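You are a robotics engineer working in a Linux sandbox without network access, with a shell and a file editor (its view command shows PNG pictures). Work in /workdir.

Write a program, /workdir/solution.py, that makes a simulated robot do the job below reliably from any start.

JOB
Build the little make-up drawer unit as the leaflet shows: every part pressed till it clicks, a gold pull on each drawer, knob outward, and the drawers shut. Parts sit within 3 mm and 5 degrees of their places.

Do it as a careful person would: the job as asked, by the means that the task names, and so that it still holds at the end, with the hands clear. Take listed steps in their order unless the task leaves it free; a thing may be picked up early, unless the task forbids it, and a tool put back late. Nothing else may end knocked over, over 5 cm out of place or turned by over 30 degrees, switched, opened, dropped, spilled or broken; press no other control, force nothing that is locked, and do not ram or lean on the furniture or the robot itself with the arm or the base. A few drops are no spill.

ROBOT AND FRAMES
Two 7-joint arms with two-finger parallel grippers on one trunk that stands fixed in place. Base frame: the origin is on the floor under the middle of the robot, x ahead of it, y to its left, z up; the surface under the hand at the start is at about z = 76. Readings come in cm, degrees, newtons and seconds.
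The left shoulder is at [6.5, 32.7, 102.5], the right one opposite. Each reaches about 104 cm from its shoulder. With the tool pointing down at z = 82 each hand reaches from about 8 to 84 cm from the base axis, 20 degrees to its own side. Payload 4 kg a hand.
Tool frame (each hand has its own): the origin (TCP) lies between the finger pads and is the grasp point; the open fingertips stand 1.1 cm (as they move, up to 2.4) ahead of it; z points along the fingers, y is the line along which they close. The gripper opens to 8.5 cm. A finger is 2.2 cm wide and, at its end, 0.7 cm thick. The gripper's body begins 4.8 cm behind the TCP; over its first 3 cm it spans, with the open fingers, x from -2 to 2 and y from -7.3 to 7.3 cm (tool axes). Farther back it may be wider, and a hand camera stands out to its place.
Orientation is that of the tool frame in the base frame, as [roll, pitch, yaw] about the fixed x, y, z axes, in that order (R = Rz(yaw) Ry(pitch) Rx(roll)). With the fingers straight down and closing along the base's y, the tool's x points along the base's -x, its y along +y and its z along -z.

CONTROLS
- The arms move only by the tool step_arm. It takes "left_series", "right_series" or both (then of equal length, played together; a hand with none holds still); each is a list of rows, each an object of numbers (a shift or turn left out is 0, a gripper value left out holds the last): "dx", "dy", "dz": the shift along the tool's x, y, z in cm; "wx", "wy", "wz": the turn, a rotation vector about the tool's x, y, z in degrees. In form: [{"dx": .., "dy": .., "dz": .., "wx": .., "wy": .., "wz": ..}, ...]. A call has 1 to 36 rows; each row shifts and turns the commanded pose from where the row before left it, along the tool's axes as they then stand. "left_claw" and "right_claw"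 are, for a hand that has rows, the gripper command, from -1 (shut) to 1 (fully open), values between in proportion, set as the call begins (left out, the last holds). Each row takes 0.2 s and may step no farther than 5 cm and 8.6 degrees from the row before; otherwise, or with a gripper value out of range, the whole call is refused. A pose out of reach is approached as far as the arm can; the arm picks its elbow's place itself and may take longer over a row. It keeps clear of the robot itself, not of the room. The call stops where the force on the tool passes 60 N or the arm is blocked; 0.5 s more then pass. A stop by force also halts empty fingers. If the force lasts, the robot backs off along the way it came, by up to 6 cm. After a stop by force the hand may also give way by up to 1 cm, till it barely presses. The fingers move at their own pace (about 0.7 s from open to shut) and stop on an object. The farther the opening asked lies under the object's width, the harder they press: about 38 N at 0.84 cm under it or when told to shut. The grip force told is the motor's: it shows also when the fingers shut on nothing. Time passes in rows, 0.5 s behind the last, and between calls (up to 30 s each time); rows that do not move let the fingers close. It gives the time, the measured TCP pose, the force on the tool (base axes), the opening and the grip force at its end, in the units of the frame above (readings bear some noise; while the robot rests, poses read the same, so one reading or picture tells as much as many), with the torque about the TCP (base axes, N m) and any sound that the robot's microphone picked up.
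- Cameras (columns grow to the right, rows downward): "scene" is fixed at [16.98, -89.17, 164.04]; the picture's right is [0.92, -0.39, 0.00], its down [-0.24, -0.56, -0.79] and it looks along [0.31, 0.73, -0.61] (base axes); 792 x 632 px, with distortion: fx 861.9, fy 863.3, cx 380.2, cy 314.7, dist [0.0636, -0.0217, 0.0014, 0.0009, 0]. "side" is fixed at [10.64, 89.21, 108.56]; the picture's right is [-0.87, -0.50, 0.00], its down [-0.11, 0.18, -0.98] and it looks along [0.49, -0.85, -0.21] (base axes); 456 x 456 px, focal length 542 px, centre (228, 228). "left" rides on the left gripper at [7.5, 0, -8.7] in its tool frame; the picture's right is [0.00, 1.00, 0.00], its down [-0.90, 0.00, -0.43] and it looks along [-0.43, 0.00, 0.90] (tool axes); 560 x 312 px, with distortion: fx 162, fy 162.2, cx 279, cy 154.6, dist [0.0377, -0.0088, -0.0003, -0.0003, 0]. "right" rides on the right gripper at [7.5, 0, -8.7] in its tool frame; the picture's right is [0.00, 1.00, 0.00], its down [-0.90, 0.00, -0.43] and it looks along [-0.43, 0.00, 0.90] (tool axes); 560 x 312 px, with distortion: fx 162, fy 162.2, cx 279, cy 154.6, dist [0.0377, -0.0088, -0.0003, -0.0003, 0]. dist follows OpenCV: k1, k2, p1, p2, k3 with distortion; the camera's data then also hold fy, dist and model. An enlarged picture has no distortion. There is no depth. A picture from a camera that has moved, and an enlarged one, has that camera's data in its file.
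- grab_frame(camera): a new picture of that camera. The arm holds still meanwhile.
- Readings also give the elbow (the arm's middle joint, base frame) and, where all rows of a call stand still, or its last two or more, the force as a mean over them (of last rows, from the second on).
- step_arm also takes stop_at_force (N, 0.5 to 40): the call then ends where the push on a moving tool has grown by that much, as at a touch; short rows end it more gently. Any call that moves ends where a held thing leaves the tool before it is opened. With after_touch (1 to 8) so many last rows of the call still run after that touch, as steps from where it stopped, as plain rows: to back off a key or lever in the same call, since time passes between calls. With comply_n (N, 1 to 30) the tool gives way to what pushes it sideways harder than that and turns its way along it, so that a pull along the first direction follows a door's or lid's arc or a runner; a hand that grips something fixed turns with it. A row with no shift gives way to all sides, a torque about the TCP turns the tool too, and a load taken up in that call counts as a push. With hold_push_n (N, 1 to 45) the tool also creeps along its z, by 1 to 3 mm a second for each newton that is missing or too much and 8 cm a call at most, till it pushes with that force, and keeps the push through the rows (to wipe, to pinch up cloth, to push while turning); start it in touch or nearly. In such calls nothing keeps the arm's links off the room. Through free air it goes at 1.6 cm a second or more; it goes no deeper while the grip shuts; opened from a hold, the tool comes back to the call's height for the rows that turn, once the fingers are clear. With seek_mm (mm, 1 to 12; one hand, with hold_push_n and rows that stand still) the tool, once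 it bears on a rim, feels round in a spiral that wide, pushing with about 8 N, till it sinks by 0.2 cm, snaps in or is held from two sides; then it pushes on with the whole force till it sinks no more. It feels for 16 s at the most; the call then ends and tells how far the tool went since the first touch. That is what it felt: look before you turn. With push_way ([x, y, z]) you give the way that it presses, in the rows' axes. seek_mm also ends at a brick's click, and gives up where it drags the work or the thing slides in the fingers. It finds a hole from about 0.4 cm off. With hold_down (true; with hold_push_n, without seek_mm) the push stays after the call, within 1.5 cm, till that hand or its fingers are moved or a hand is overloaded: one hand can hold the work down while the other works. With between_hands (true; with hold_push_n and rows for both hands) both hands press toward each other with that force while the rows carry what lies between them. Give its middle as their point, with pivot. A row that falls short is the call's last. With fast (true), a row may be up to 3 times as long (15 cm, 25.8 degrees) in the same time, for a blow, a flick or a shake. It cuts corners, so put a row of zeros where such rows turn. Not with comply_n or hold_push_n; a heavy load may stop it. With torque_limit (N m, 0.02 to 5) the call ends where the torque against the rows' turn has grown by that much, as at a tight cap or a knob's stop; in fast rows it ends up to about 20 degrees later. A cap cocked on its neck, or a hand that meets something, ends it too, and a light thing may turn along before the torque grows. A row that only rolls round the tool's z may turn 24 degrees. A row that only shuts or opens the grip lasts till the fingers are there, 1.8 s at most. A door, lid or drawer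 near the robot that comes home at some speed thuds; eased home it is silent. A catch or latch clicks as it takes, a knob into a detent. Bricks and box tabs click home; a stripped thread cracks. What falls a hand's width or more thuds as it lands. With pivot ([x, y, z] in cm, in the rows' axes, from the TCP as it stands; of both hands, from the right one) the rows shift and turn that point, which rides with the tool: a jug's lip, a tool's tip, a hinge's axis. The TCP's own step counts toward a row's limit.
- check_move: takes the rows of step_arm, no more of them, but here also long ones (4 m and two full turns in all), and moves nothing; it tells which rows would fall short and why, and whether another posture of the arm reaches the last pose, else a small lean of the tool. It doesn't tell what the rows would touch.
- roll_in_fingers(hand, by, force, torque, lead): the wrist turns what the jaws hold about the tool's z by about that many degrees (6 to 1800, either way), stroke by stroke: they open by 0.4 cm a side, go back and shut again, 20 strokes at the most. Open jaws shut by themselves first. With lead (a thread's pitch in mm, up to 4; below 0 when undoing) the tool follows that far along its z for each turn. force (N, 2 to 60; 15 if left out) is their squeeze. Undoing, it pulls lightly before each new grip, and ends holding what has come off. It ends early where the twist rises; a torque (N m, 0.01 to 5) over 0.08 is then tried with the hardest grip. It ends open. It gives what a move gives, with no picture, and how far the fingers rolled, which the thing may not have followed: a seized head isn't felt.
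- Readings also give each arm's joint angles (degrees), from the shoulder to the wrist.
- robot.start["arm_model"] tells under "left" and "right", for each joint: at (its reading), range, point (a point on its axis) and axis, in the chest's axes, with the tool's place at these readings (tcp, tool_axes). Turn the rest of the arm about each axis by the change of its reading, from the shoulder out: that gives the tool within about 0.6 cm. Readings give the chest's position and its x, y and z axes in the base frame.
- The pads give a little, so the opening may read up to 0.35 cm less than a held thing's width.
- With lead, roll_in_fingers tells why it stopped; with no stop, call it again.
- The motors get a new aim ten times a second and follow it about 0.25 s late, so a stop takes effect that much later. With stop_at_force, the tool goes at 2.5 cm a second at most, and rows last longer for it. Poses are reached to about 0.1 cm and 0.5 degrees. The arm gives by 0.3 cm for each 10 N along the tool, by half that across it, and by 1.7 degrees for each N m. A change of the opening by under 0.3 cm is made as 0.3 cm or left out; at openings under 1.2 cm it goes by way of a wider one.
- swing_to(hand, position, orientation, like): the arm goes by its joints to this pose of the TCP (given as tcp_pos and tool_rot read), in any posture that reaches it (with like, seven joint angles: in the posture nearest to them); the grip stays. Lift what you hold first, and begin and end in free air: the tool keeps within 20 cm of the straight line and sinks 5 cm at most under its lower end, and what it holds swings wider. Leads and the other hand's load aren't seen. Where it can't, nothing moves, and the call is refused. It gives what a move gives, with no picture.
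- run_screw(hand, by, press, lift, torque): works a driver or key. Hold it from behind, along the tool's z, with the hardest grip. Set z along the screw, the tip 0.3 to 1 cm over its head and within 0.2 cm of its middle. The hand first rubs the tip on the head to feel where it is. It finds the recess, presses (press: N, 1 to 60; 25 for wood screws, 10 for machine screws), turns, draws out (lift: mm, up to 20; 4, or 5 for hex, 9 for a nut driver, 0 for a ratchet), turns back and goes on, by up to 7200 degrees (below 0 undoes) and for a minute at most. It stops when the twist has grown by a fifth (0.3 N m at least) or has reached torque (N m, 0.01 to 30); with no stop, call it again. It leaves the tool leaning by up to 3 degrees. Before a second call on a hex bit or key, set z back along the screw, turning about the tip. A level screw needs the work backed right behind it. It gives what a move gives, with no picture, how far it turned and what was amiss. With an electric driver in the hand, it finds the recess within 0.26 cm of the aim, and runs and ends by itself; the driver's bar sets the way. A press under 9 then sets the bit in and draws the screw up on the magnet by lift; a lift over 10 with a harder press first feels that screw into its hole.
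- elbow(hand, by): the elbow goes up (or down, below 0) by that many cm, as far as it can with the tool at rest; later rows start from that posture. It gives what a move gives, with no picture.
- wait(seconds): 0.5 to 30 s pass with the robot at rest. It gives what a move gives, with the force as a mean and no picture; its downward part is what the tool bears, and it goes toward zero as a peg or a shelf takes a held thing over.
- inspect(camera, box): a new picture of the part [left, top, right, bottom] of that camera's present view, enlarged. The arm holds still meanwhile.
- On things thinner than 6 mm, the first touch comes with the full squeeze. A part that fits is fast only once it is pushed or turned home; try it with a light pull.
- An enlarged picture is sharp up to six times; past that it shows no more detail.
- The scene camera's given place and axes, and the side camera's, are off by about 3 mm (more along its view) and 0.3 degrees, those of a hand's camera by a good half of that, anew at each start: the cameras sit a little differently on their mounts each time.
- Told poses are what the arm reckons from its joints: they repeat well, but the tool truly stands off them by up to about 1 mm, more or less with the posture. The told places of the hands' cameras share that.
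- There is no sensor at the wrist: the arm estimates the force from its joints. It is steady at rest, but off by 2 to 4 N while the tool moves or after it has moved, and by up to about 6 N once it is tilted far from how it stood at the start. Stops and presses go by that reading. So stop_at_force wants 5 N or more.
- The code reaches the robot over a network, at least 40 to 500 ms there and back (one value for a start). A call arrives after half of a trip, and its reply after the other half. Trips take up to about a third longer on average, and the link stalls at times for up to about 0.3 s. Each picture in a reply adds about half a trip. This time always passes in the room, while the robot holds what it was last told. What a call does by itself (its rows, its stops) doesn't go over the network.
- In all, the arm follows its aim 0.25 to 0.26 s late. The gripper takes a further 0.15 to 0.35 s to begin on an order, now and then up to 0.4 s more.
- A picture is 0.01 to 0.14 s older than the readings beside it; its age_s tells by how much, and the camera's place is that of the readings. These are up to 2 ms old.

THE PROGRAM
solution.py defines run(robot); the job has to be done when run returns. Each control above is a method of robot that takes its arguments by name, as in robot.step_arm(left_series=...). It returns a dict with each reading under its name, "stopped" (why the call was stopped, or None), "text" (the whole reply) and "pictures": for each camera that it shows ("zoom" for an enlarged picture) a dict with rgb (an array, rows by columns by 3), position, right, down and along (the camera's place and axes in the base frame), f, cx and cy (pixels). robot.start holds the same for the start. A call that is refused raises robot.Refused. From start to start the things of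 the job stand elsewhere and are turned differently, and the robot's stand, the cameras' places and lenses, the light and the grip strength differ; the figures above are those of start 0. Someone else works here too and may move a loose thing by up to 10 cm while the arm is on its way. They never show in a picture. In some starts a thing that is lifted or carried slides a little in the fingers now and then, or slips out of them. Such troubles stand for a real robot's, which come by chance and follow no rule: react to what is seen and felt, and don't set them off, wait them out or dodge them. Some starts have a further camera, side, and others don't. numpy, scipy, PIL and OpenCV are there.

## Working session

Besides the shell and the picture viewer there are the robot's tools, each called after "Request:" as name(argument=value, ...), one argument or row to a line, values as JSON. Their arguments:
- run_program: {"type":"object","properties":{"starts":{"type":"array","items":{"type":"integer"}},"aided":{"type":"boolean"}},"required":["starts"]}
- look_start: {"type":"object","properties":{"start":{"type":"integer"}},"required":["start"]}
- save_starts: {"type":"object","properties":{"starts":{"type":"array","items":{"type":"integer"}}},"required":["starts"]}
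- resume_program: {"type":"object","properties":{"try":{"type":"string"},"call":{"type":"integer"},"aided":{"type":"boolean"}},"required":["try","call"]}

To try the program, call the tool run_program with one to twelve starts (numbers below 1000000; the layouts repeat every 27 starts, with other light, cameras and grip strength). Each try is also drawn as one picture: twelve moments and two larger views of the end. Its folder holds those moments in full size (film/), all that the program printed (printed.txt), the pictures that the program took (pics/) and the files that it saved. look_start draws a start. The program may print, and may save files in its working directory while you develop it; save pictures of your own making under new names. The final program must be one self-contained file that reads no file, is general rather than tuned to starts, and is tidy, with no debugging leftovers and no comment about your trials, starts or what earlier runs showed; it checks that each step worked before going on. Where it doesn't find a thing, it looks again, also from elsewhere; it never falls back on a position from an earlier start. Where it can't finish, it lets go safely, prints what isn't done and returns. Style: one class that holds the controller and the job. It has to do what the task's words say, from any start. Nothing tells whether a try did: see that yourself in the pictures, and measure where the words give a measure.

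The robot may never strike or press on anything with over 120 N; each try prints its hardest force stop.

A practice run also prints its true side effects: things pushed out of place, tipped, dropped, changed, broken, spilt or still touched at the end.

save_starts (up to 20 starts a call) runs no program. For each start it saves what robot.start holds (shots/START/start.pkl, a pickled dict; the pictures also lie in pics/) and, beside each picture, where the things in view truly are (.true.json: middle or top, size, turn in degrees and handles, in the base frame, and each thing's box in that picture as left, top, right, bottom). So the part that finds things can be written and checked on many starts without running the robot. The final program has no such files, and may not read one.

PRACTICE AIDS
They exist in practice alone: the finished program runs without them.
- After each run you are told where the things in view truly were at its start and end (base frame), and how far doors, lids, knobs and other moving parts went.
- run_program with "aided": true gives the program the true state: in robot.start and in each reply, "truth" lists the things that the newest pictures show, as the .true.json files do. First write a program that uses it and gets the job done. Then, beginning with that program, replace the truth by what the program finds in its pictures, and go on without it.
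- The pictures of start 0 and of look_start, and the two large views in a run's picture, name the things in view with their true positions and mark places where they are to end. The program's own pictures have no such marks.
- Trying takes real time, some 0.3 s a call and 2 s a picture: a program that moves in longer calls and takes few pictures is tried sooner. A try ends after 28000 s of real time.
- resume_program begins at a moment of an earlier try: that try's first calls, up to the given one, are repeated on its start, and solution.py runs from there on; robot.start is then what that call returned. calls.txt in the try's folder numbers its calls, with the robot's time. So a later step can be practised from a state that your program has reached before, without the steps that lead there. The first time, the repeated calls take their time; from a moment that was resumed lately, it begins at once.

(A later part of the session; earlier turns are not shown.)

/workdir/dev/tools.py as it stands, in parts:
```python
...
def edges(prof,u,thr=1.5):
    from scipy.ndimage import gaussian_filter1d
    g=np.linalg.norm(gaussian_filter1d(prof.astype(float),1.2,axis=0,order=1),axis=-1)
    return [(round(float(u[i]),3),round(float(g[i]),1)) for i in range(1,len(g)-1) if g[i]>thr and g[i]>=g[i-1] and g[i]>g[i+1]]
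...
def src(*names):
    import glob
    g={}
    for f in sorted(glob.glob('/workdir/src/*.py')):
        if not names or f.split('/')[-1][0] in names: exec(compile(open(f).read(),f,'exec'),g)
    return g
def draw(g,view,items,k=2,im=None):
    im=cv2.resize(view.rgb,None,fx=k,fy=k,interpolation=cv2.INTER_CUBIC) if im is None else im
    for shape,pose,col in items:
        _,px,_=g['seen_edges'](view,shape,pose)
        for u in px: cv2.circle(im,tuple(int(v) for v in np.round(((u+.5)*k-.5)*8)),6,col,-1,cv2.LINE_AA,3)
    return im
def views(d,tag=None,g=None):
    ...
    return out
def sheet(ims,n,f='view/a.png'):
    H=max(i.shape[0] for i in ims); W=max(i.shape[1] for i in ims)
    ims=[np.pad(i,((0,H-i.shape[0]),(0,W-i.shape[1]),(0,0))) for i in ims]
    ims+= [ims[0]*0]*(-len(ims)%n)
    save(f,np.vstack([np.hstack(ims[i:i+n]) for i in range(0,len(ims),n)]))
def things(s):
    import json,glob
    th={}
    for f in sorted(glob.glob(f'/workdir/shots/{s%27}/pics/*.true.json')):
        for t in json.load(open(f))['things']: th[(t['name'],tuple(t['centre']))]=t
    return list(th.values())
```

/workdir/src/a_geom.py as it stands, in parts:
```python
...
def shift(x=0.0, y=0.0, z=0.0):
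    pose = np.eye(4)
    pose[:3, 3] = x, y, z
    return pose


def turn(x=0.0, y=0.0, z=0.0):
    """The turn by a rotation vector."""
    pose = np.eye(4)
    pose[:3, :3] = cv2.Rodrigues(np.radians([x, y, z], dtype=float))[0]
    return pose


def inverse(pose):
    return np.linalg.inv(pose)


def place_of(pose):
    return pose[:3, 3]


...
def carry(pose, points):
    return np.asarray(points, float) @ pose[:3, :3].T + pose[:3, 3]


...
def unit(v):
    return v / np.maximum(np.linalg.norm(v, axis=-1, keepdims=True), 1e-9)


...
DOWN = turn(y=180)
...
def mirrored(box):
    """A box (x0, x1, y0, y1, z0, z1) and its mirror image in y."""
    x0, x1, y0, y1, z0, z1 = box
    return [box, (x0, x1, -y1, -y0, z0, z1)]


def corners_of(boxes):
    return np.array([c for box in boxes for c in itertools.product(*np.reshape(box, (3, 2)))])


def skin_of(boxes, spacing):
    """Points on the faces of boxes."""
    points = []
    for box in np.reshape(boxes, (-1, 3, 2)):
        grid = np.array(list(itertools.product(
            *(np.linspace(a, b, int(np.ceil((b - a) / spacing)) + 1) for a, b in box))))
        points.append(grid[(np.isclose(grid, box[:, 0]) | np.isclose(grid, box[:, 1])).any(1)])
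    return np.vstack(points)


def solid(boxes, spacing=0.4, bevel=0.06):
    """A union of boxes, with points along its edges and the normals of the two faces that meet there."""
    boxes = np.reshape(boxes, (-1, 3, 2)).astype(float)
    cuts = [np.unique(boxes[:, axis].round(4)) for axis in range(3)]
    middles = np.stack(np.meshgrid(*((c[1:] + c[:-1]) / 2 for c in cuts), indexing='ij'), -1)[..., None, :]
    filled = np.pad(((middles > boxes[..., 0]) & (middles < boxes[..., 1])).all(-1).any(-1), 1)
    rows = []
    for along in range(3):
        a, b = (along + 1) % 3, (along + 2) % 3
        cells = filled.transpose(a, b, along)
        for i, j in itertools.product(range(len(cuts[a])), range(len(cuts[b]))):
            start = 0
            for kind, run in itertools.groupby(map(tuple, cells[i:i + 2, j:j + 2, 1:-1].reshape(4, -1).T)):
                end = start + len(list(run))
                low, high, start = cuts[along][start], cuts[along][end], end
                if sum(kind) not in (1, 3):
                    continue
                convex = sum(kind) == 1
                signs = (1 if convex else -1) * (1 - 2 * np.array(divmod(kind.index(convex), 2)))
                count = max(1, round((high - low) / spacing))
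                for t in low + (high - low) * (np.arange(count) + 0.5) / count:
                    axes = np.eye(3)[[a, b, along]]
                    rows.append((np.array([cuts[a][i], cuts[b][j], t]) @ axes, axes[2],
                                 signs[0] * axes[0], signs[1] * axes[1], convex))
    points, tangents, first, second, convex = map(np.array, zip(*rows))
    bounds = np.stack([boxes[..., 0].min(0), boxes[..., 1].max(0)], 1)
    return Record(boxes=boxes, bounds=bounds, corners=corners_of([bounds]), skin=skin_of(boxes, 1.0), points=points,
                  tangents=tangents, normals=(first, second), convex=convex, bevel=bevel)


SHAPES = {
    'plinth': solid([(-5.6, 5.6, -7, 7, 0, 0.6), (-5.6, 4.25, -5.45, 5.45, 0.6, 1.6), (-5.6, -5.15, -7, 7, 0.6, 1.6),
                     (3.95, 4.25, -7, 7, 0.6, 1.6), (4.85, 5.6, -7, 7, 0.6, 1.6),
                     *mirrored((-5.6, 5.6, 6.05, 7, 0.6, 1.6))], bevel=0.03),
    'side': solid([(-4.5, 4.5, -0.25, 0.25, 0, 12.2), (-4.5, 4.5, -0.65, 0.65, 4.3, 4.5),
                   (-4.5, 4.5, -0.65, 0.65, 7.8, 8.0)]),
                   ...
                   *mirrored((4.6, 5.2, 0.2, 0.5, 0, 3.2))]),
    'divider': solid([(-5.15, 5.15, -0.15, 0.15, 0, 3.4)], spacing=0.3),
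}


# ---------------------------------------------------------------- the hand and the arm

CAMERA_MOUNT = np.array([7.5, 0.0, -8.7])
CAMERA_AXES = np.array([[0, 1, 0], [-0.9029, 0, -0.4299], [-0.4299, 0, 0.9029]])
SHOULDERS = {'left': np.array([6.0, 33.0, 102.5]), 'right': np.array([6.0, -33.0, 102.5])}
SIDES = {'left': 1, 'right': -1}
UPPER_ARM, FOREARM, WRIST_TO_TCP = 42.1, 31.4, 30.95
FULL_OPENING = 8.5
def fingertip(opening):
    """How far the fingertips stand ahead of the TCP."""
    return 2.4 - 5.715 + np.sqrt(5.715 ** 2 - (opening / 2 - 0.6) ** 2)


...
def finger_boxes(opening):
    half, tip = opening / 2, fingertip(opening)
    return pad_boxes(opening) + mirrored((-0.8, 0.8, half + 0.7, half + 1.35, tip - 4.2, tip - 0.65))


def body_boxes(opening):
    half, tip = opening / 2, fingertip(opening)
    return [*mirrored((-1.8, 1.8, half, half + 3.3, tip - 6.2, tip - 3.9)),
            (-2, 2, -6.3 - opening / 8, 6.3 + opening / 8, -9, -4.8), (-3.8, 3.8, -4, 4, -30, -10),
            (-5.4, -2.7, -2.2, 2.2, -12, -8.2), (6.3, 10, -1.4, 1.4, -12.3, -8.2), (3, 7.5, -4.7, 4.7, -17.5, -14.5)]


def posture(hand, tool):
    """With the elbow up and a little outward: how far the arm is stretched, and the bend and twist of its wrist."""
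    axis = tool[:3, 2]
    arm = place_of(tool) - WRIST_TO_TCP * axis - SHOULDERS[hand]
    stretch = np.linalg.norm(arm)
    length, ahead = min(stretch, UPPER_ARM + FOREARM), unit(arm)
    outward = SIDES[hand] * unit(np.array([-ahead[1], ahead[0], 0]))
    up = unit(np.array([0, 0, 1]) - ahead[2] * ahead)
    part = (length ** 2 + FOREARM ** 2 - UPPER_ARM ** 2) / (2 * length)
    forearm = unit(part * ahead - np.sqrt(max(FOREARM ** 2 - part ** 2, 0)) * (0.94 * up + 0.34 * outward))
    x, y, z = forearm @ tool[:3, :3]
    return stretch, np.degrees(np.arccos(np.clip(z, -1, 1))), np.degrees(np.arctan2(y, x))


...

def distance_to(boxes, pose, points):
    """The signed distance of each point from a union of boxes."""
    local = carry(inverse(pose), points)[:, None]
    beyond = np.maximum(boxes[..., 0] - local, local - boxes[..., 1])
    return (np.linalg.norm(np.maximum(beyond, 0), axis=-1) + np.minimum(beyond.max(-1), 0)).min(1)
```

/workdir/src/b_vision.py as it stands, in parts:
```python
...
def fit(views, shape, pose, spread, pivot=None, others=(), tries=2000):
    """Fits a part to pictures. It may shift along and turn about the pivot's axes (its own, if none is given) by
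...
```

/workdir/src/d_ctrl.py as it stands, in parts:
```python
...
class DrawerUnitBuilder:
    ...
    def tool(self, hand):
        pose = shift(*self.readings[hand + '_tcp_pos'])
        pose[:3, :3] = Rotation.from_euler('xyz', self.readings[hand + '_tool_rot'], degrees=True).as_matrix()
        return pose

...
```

View /workdir/start0/pics/000_scene.png

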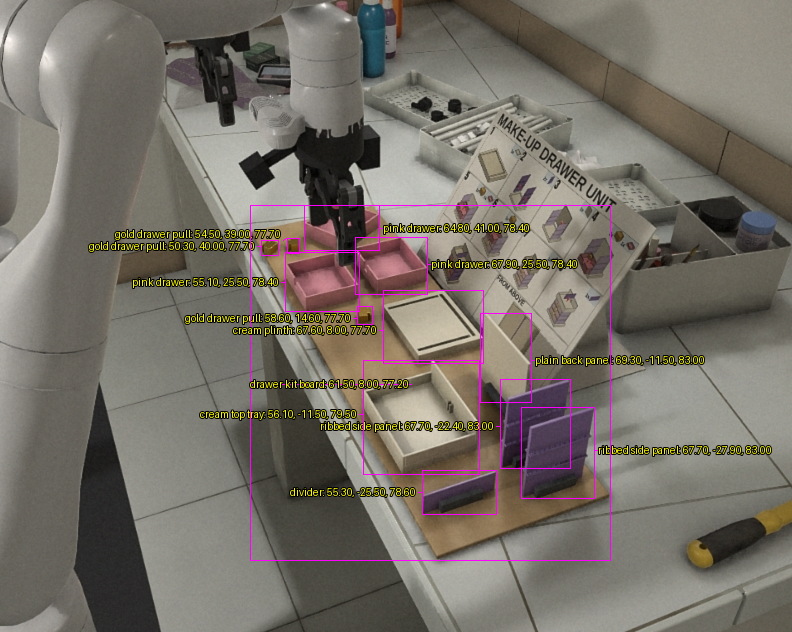

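```bash
cd /workdir && cat > dev/lay.py <<'EOF'
from tools import *
g=src('a')
ims=[]
sz={'drawer':(9.4,10.8),'pull':(2.15,2.4),'tray':(11.2,14),'plinth':(11.2,14),'side':(9,1.3),'back':(0.5,12),'divider':(10.3,.3),'board':(25,80)}
col={'drawer':(230,120,160),'pull':(255,200,0),'tray':(240,240,200),'plinth':(200,200,150),'side':(150,90,220),'back':(255,255,255),'divider':(150,90,220),'board':(120,80,40)}
for s in range(27):
    im=np.zeros((48*5,110*5,3),np.uint8)
    th=things(s); th.sort(key=lambda t:'board' not in t['name'])
    for t in th:
        n=t['name']; k=[k for k in ['board','pull','tray','plinth','side','back','divider','drawer'] if k in n]
        if not k: continue
        k=k[0]; a,b=sz[k]; P=g['shift'](*t['centre'])@g['turn'](z=t['yaw']+90)
        c=g['carry'](P,[[-a/2,-b/2,0],[a/2,-b/2,0],[a/2,b/2,0],[-a/2,b/2,0]])
        px=np.stack([(55-c[:,1])*5,(86-c[:,0])*5],1).astype(np.int32)
        cv2.fillPoly(im,[px],col[k] if t.get('tilt',0)<5 else (255,0,0))
        if k in('drawer','tray','pull'): cv2.line(im,tuple(px[0]),tuple(px[3]),(0,0,255),2)
    cv2.putText(im,str(s),(5,20),0,0.7,(255,255,255),2)
    ims.append(im)
sheet(ims,3,'view/a.png')
print(things(3))
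EOF
cd dev && sed -i 's#view/a.png#/workdir/view/a.png#' lay.py && python3 lay.py | cut -c1-1800; sed -i "s#f='view/a.png'#f='/workdir/view/a.png'#" tools.py
```

```text
[{'name': 'pink drawer', 'centre': [59.4, 15.1, 78.4], 'size': [10.8, 9.4, 3.0], 'yaw': 21.0, 'tilt': 0, 'foot_top_z': [76.9, 79.9], 'box': [146, 224, 207, 257]}, {'name': 'pink drawer', 'centre': [72.9, 10.5, 78.4], 'size': [10.8, 9.4, 3.0], 'yaw': -90.0, 'tilt': 0, 'foot_top_z': [76.9, 79.9], 'box': [211, 224, 265, 255]}, {'name': 'pink drawer', 'centre': [73.4, 33.3, 78.4], 'size': [10.8, 9.4, 3.0], 'yaw': -67.0, 'tilt': 8, 'foot_top_z': [76.0, 80.8], 'box': [179, 202, 232, 222]}, {'name': 'ribbed side panel', 'centre': [72.7, -37.4, 83.0], 'size': [1.3, 9.0, 12.2], 'yaw': -90.0, 'tilt': 1, 'foot_top_z': [76.9, 89.1], 'box': [323, 265, 374, 342]}, {'name': 'ribbed side panel', 'centre': [72.7, -42.9, 83.0], 'size': [1.3, 9.0, 12.2], 'yaw': -90.0, 'tilt': 1, 'foot_top_z': [76.9, 89.1], 'box': [341, 277, 394, 357]}, {'name': 'plain back panel', 'centre': [74.3, -26.5, 83.0], 'size': [12.0, 0.5, 12.2], 'yaw': -90.0, 'tilt': 1, 'foot_top_z': [76.9, 89.1], 'box': [306, 236, 344, 302]}, {'name': 'cream top tray', 'centre': [62.8, -25.5, 79.5], 'size': [14.0, 11.2, 5.2], 'yaw': 163.0, 'tilt': 0, 'foot_top_z': [76.9, 82.1], 'box': [223, 286, 310, 333]}, {'name': 'divider', 'centre': [60.3, -40.5, 78.6], 'size': [0.3, 10.3, 3.4], 'yaw': -90.0, 'tilt': 0, 'foot_top_z': [76.9, 80.3], 'box': [261, 334, 320, 366]}, {'name': 'gold drawer pull', 'centre': [62.7, 30.7, 77.7], 'size': [2.4, 2.2, 1.6], 'yaw': -113.0, 'tilt': 0, 'foot_top_z': [76.9, 78.5], 'box': [166, 217, 175, 226]}, {'name': 'gold drawer pull', 'centre': [64.5, 3.2, 77.7], 'size': [2.4, 2.2, 1.6], 'yaw': 48.0, 'tilt': 0, 'foot_top_z': [76.9, 78.5],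 'box': [209, 252, 222, 263]}, {'name': 'gold drawer pull', 'centre': [53.4, -2.1, 77.4], 'size': [2.4, 2.2, 1.6], 'yaw': -131.0, 'tilt': 32, 'foot_top_z': [75.9, 79.0], '
```

View /workdir/view/a.png

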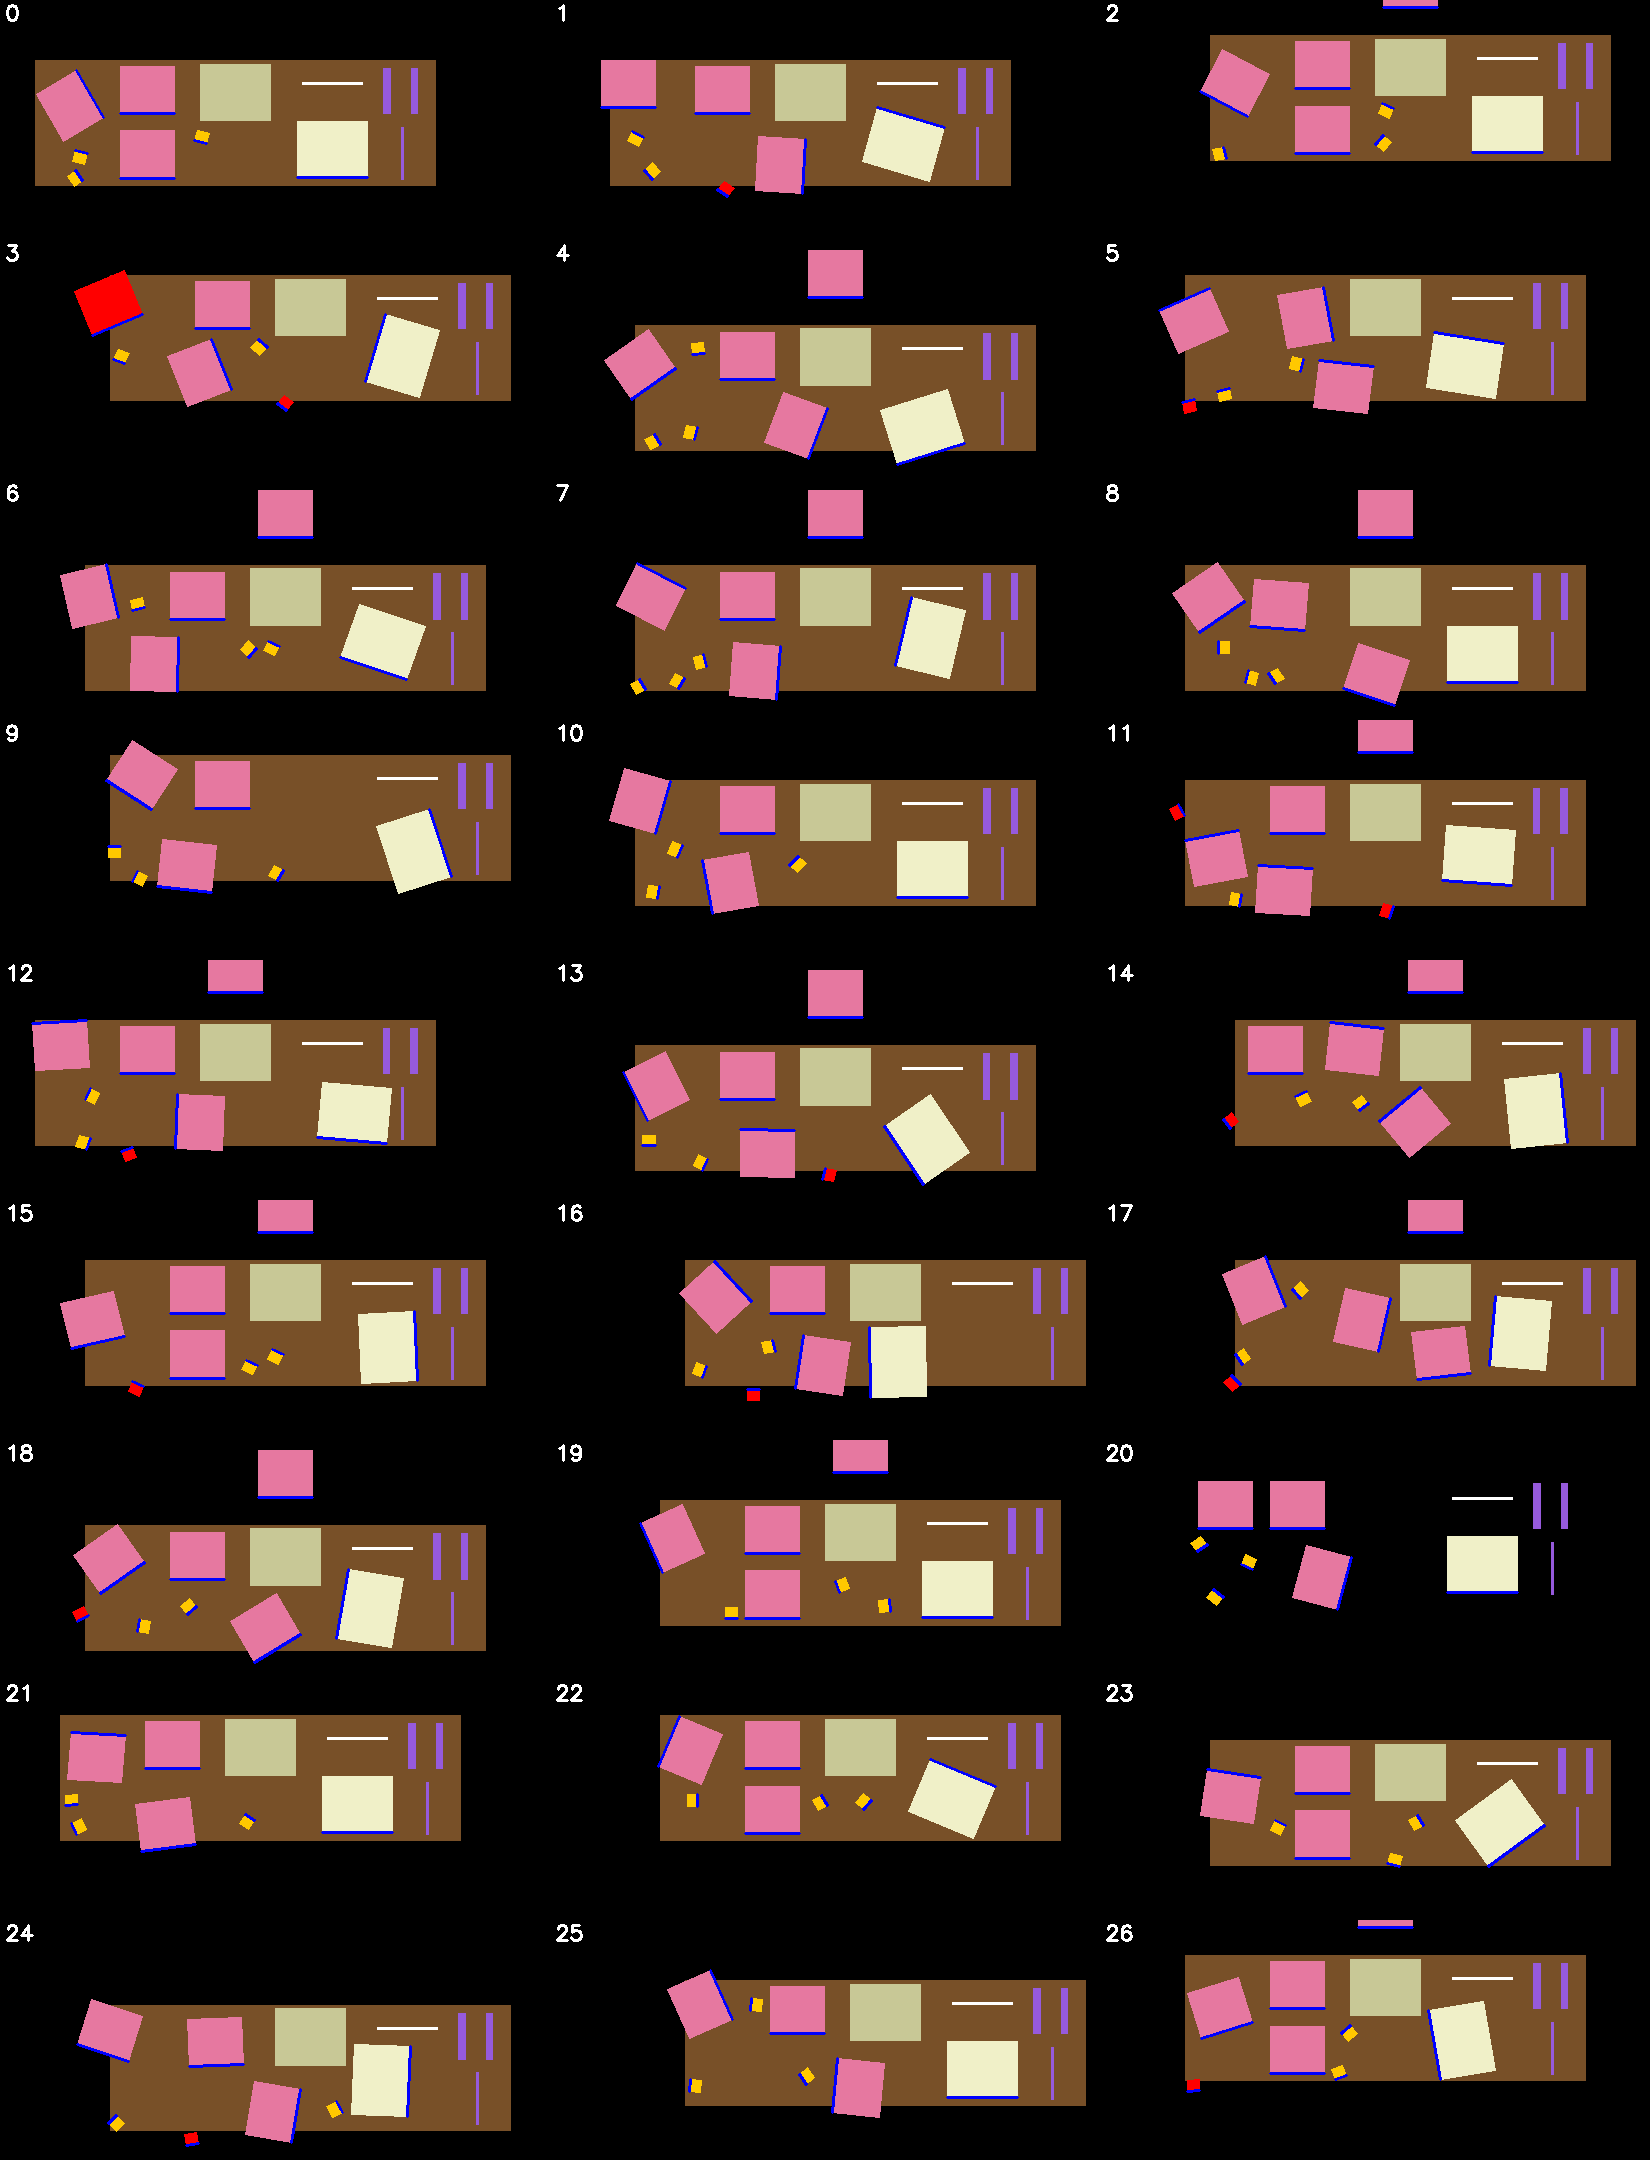

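```bash
cd /workdir/dev && cat > t1.py <<'EOF'
from tools import *
import glob
g=src('a','b')
ims=[]
for d in sorted(glob.glob('/workdir/runs/008_*'))[:3]:
    for v in views(d,'fingers',g):
        sh=g['solid'](g['pad_boxes'](v.opening),spacing=0.15,bevel=0.0)
        ims.append(draw(g,v,[(sh,v.tool,(0,255,0))],k=1,im=(255*(v.rgb/255.)**0.55).astype(np.uint8)))
sheet(ims,3)
EOF
python3 t1.py
```

```text
(no output)
```

View /workdir/view/a.png

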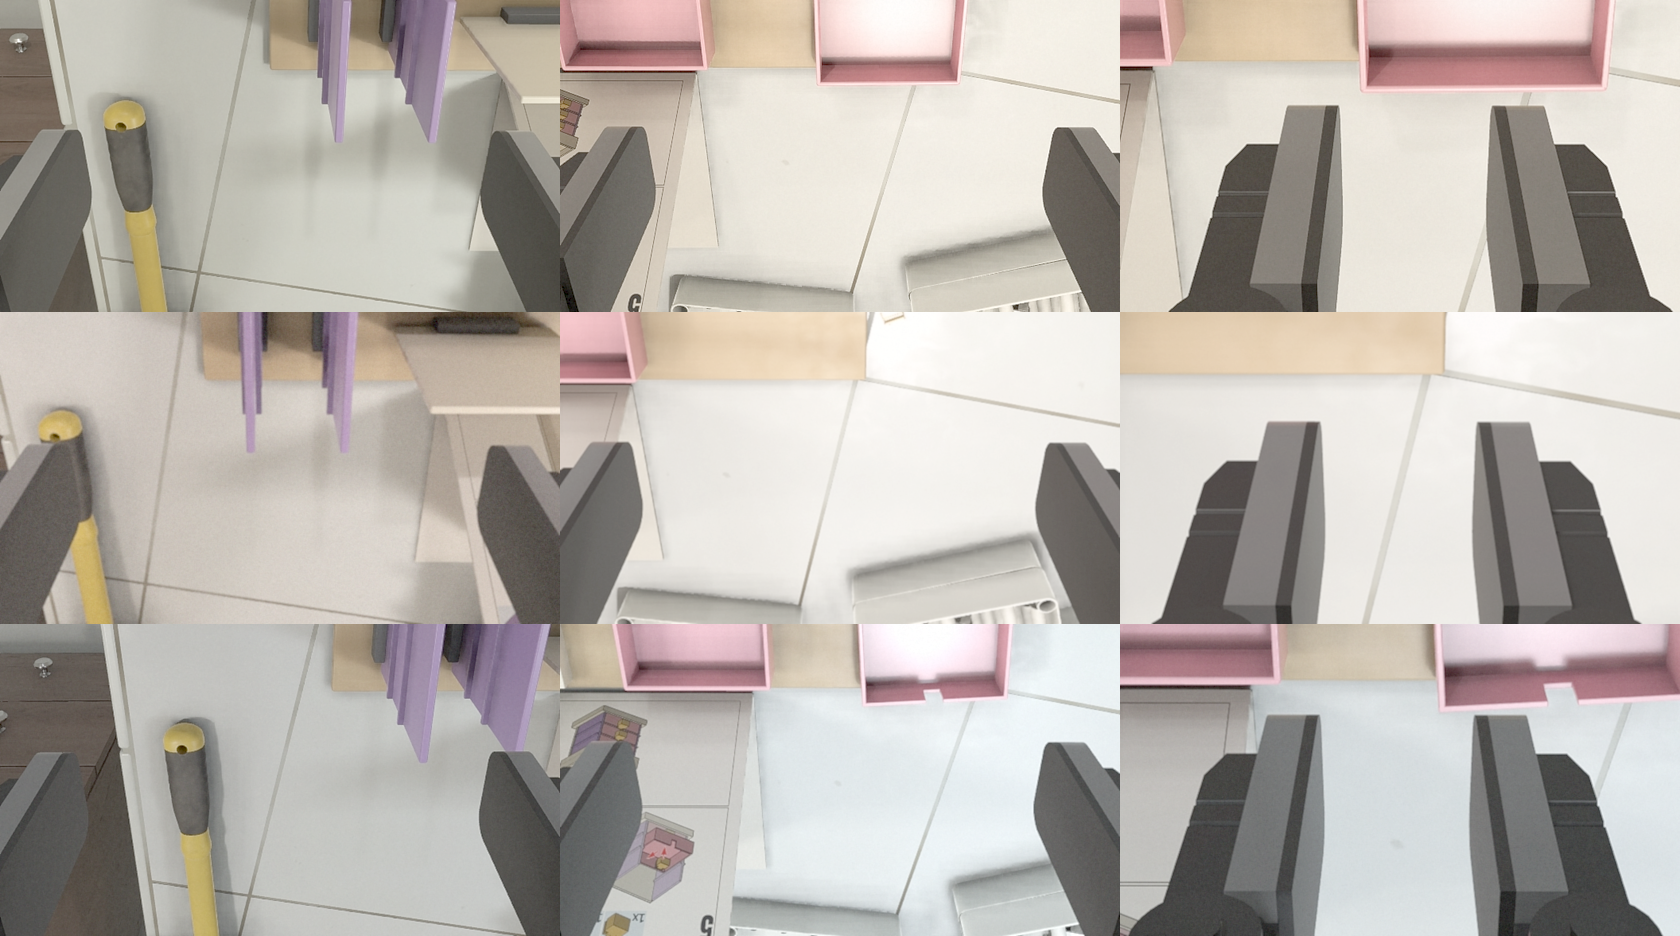

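```bash
cd /workdir/dev && cat > t1.py <<'EOF'
from tools import *
import glob
g=src('a','b'); globals().update(g)
np.set_printoptions(precision=2,suppress=True,linewidth=200)
def padshape(w,th=0.75,cut=0.2):
    tip=fingertip(w)
    s=solid(mirrored((-1.1,1.1,w/2,w/2+th,tip-3.75,tip-cut)),spacing=0.08,bevel=0.0)
    z=s.points[:,2]; lengthwise=np.abs(s.tangents[:,2])>.5; across=np.abs(s.tangents[:,1])>.5
    keep=(lengthwise&(z<tip-0.7)&(z>tip-3.2)&(np.arange(len(z))%3==0))|(across&(z>tip-1)&(s.points[:,0]>0))
    return Record(boxes=s.boxes,points=s.points[keep],tangents=s.tangents[keep],normals=[n[keep] for n in s.normals],convex=s.convex[keep],bevel=0)
ims=[];R=[]
for d in sorted(glob.glob('/workdir/runs/008_*')):
    r=[]
    for v in views(d,'fingers',g):
        v.blockers=[]
        sh=padshape(v.opening)
        p,s=fit([v],sh,v.tool,(.2,.2,.2,0,0,0))
        r+=[*place_of(inverse(v.tool)@p),s]
        ims.append(draw(g,v,[(sh,p,(0,255,0))],k=1,im=(255*(v.rgb/255.)**0.55).astype(np.uint8)))
    print(d[-7:],np.array(r),v.opening); R.append(r)
print(np.mean(R,0),np.std(R,0))
sheet(ims[:9],3)
EOF
python3 t1.py
```

```text
_start1 [-0.11  0.13 -0.09  0.73 -0.08  0.19 -0.05  0.86 -0.06  0.2  -0.08  0.7 ] 2.0
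start11 [-0.02 -0.03 -0.28  0.64 -0.04 -0.03 -0.22  0.89 -0.08 -0.02 -0.13  0.7 ] 2.04
start12 [-0.04  0.08 -0.14  0.86  0.15 -0.05 -0.1   0.83  0.13 -0.04 -0.02  0.74] 2.01
start13 [-0.07 -0.21 -0.05  0.85 -0.    0.05 -0.23  0.91 -0.1   0.03 -0.07  0.74] 2.0
start14 [ 0.02  0.05 -0.24  0.84 -0.04 -0.1  -0.14  0.9  -0.05 -0.1  -0.11  0.77] 2.03
start16 [ 0.08 -0.11 -0.19  0.57 -0.09 -0.21 -0.06  0.86 -0.07 -0.21 -0.1   0.8 ] 1.98
start17 [ 0.05  0.1  -0.23  0.76  0.01 -0.06 -0.08  0.88  0.01 -0.05 -0.08  0.82] 2.0
start18 [ 0.   -0.03 -0.23  0.75 -0.18  0.14 -0.12  0.86 -0.18  0.15 -0.13  0.68] 1.95
start24 [ 0.3   0.03 -0.22  0.89  0.07  0.15 -0.23  0.89 -0.06  0.12 -0.01  0.7 ] 1.99
start26 [ 0.12 -0.04 -0.2   0.83  0.01 -0.18 -0.12  0.9  -0.02 -0.16 -0.07  0.74] 1.99
_start3 [ 0.17  0.04 -0.22  0.91 -0.22  0.07  0.04  0.82 -0.18  0.07 -0.02  0.68] 2.05
_start5 [ 0.1  -0.08 -0.25  0.75 -0.15  0.02  0.13  0.87 -0.09  0.02  0.01  0.68] 2.04
[ 0.05 -0.   -0.19  0.78 -0.05 -0.   -0.1   0.87 -0.06 -0.   -0.07  0.73] [0.11 0.09 0.06 0.1  0.1  0.12 0.1  0.03 0.08 0.12 0.05 0.05]
```

View /workdir/view/a.png

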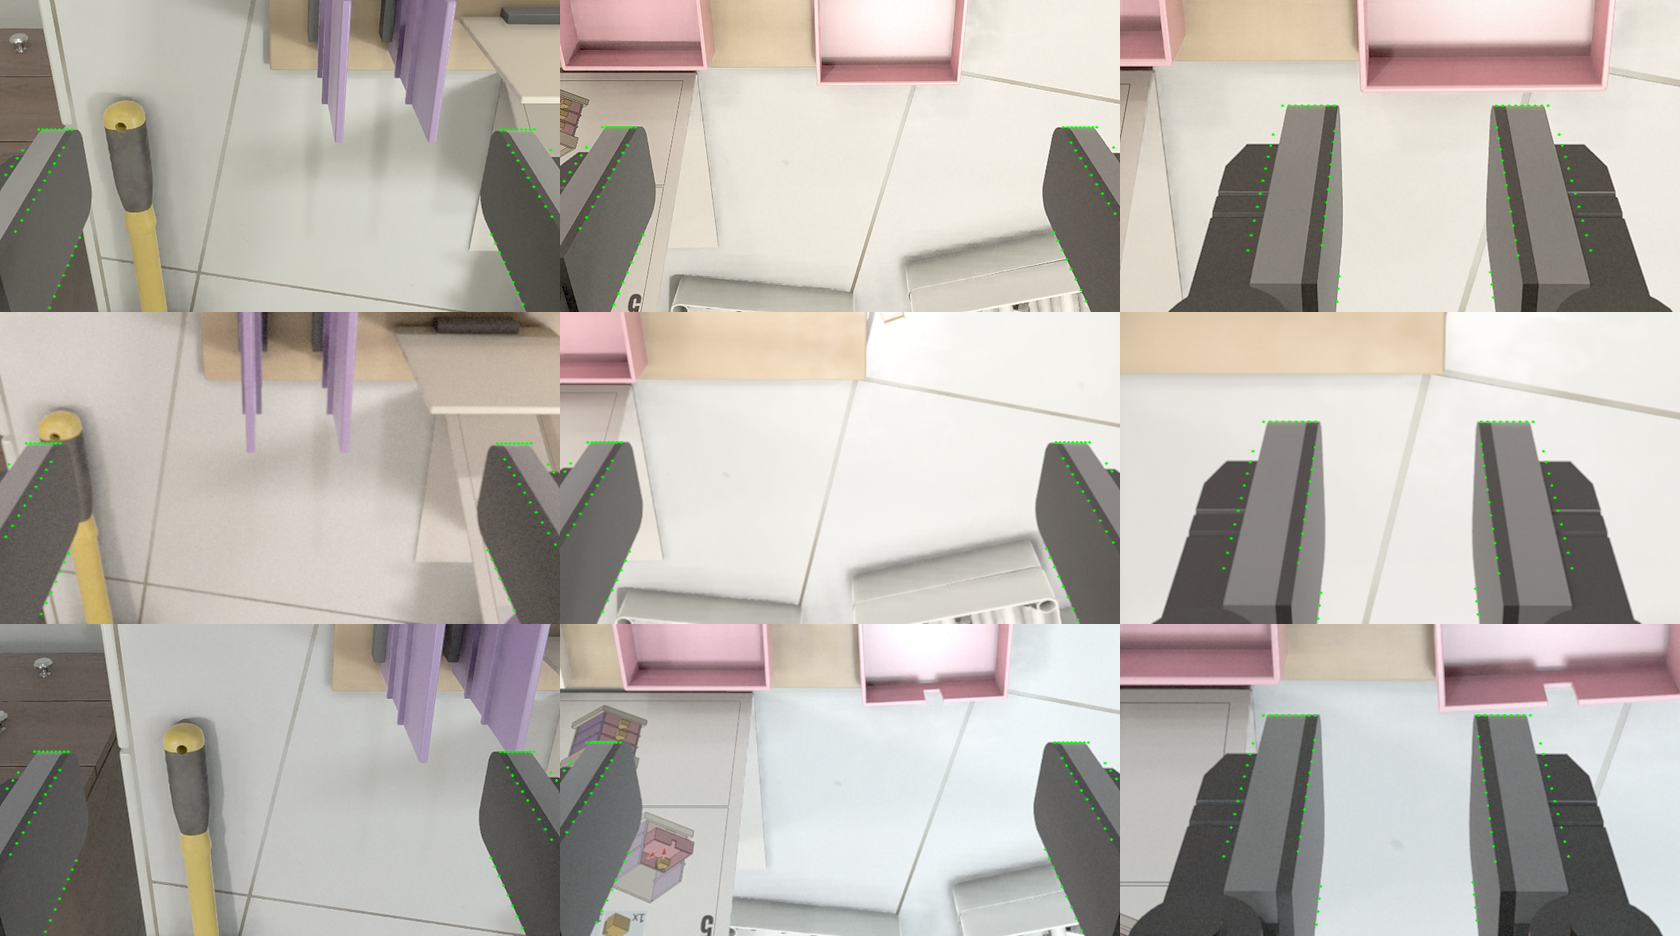

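```bash
cd /workdir && python3 - <<'EOF'
import re
s=open('src/a_geom.py').read()
s=s.replace('''def skin_of(boxes, spacing):
    """Points on the faces of boxes."""
    points = []
    for box in np.reshape(boxes, (-1, 3, 2)):
        grid = np.array(list(itertools.product(
            *(np.linspace(a, b, int(np.ceil((b - a) / spacing)) + 1) for a, b in box))))
        points.append(grid[(np.isclose(grid, box[:, 0]) | np.isclose(grid, box[:, 1])).any(1)])
    return np.vstack(points)
''','''def clearance(boxes, pose, other_boxes, other_pose):
    """How far two sets of boxes are apart at least; negative where they overlap."""
    first, second = pose[:3, :3].T, other_pose[:3, :3].T
    crossed = np.cross(first[:, None], second).reshape(9, 3)
    axes = np.vstack([first, second, unit(crossed[np.linalg.norm(crossed, axis=1) > 0.02])])
    (middles, radii), (other_middles, other_radii) = (
        (carry(p, b.mean(-1)) @ axes.T, (b[..., 1] - b[..., 0]) @ np.abs(axes @ p[:3, :3]).T / 2)
        for b, p in ((boxes, pose), (other_boxes, other_pose)))
    return (np.abs(middles[:, None] - other_middles) - radii[:, None] - other_radii).max(-1).min()
''')
s=s.replace("corners=corners_of([bounds]), skin=skin_of(boxes, 1.0), points=points,\n                  tangents=tangents, normals","corners=corners_of([bounds]), points=points, tangents=tangents,\n                  normals")
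s=s.replace("""0, 3.4)], spacing=0.3),
}
""","""0, 3.4)], spacing=0.3),
    'rack': solid([(-3.2, 3.2, -1.1, 1.1, 0, 1.6)]),
    'board': solid([(-12.5, 12.5, -40, 40, -0.9, 0)], spacing=1.0),
    'table': solid([(-60, 60, -90, 90, -5, 0)], spacing=50),
    'leaflet': solid([(0, 5, -22, 22, 0, 31)], spacing=50),
}


def shape_of(name):
    return SHAPES[name.split()[0]]
""")
s=s[:s.index('def distance_to')]+'''def strain(hand, tool):
    """How awkward a pose is for an arm; infinite where it cannot take it."""
    stretch, bend, twist = posture(hand, tool)
    if not (32 < stretch < MAX_STRETCH and 15 < bend < 112 and abs(twist) < 150):
        return np.inf
    return np.sum(np.maximum([(stretch - 65) / 4, (abs(twist) - 110) / 25, (bend - 95) / 12, (35 - bend) / 12], 0) ** 2)


def within_reach(hand, tool):
    """The pose, drawn in toward the shoulder as far as need be."""
    arm = place_of(tool) - WRIST_TO_TCP * tool[:3, 2] - SHOULDERS[hand]
    excess = np.linalg.norm(arm[:2]) - np.sqrt(max(MAX_STRETCH ** 2 - arm[2] ** 2, 0))
    return shift(*-max(excess, 0) * unit(arm[:2])) @ tool


# ---------------------------------------------------------------- grasps

def pinches(frame, width, leans, room, cost=0.0):
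    """Grasps on a wall whose upper edge runs along the frame's x, with room for the fingertips below that edge."""
    grasps = []
    for lean, flip in itertools.product(leans, (0, 180)):
        sag = np.cos(np.radians(lean)) + 1.1 * abs(np.sin(np.radians(lean)))
        pose = frame @ shift(z=-min(1.0, room - sag)) @ turn(y=lean) @ turn(z=flip) @ DOWN
        grasps.append(Record(pose=pose @ shift(z=1 - fingertip(width)), width=width, cost=cost + (lean / 40) ** 2))
    return grasps


def wall_grasps(walls, offsets, width, room, leans=(0, -15, 15, -30, 30, -45, 45)):
    """Grasps along walls given as (x, y, z, yaw) of the middle of their upper edges."""
    return [grasp for *place, yaw in walls for offset in offsets for grasp in
            pinches(shift(*place) @ turn(z=yaw) @ shift(offset), width, leans, room, (offset / 4) ** 2)]


def pull_grasps():
    """Grasps on a pull from all sides, across any of its three pairs of faces."""
    pairs = [(shift(-0.85), 2.4, 0.5), (shift(-0.3), 2.4, 0.6), (turn(z=90), 2.15, 0.0), (turn(x=90), 1.6, 0.5)]
    return [Record(pose=frame @ turn(y=angle) @ turn(z=flip) @ DOWN @ shift(z=depth - fingertip(width)), width=width,
                   cost=cost + 2 * (0.55 - depth))
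            for frame, width, cost in pairs for angle in range(0, 360, 15) for flip in (0, 180)
            for depth in (0.55, 0.25, -0.05)]


GRASPS = {
    'side': wall_grasps([(0, 0, 12.2, 0)], (0, -1.5, 1.5), 0.5, 3),
    'back': wall_grasps([(0, 0, 12.2, 90)], (0, -1, 1, -2, 2), 0.5, 2.2, range(-60, 61, 10)),
    'divider': wall_grasps([(0, 0, 3.4, 0)], (0, -2, 2), 0.3, 1.6),
    'drawer': wall_grasps([(0, 5.25, 3, 0), (0, -5.25, 3, 0), (4.55, 0, 3, 90), (-4.55, 0, 3, 90)],
                          (0, -2.6, 2.6), 0.3, 2.2),
    'tray': wall_grasps([(0, 6.8, 3.2, 0), (0, -6.8, 3.2, 0)], (0, -2.5, 2.5), 0.4, 1.65)
    + wall_grasps([(-5.4, 0, 3.2, 90)], (-2.4, 2.4), 0.4, 1.65) + wall_grasps([(5.4, 0, 5.2, 90)], (0, -3, 3), 0.4, 1.8),
    'pull': pull_grasps(),
}
'''
s=s.replace("UPPER_ARM, FOREARM, WRIST_TO_TCP = 42.1, 31.4, 30.95","UPPER_ARM, FOREARM, WRIST_TO_TCP, MAX_STRETCH = 42.1, 31.4, 30.95, 72.8")
s=s.replace('''def posture(hand, tool):''','''def hand_boxes(opening):
    return np.reshape(finger_boxes(opening) + body_boxes(opening), (-1, 3, 2))


def pad_outline():
    """The straight edges of the wide open pads, whose ends are rounded."""
    tip = fingertip(FULL_OPENING) - 0.25
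    pads = solid(mirrored((-1.1, 1.1, 4.25, 4.93, tip - 3.5, tip)), spacing=0.1, bevel=0)
    (x, _, z), (_, across, lengthwise) = pads.points.T, np.abs(pads.tangents.T) > 0.5
    keep = lengthwise & (z < tip - 0.5) & (z > tip - 2.5) | across & (z > tip - 1) & (x > 0)
    return Record(boxes=pads.boxes, points=pads.points[keep], tangents=pads.tangents[keep],
                  normals=[n[keep] for n in pads.normals], convex=pads.convex[keep], bevel=0)


def posture(hand, tool):''')
open('src/a_geom.py','w').write(s)
EOF
cat > dev/t1.py <<'EOF'
from tools import *
import glob
g=src('a','b'); globals().update(g)
np.set_printoptions(precision=2,suppress=True,linewidth=200)
R=[]
for d in sorted(glob.glob('/workdir/runs/008_*')):
    r=[]
    for v in views(d,'fingers',g)[:2]:
        v.blockers=[]
        p,s=fit([v],pad_outline(),v.tool,(.2,.2,.2,0,0,0))
        r+=[*place_of(inverse(v.tool)@p),s]
    print(d[-7:],np.array(r),v.opening); R.append(r)
print(np.mean(R,0),np.std(R,0))
print({k:len(v) for k,v in GRASPS.items()})
EOF
cd dev; python3 t1.py
```

```text
_start1 [-0.1   0.13 -0.07  0.94 -0.06  0.19 -0.03  0.98] 8.52
start11 [ 0.02 -0.03 -0.23  0.69 -0.02 -0.03 -0.2   0.98] 8.52
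start12 [-0.04  0.08 -0.1   0.98  0.16 -0.05 -0.07  0.97] 8.51
start13 [-0.06 -0.21 -0.01  0.9   0.01  0.05 -0.19  0.97] 8.51
start14 [ 0.04  0.05 -0.21  0.89 -0.03 -0.1  -0.11  0.96] 8.51
start16 [ 0.19 -0.17 -0.28  0.85 -0.09 -0.21 -0.03  0.96] 8.51
start17 [ 0.06  0.1  -0.2   0.85  0.02 -0.06 -0.05  0.92] 8.51
start18 [ 0.   -0.03 -0.18  0.83 -0.19  0.15 -0.07  0.97] 8.5
start24 [ 0.31  0.03 -0.19  0.98  0.09  0.15 -0.2   0.96] 8.51
start26 [ 0.14 -0.04 -0.17  0.89  0.02 -0.18 -0.09  0.98] 8.51
_start3 [ 0.18  0.05 -0.19  0.98 -0.22  0.07  0.08  0.95] 8.51
_start5 [ 0.   -0.16 -0.08  0.84 -0.14  0.02  0.13  0.98] 8.53
[ 0.06 -0.02 -0.16  0.88 -0.04 -0.   -0.07  0.97] [0.11 0.11 0.07 0.08 0.1  0.12 0.1  0.02]
{'side': 42, 'back': 130, 'divider': 42, 'drawer': 168, 'tray': 154, 'pull': 576}
```

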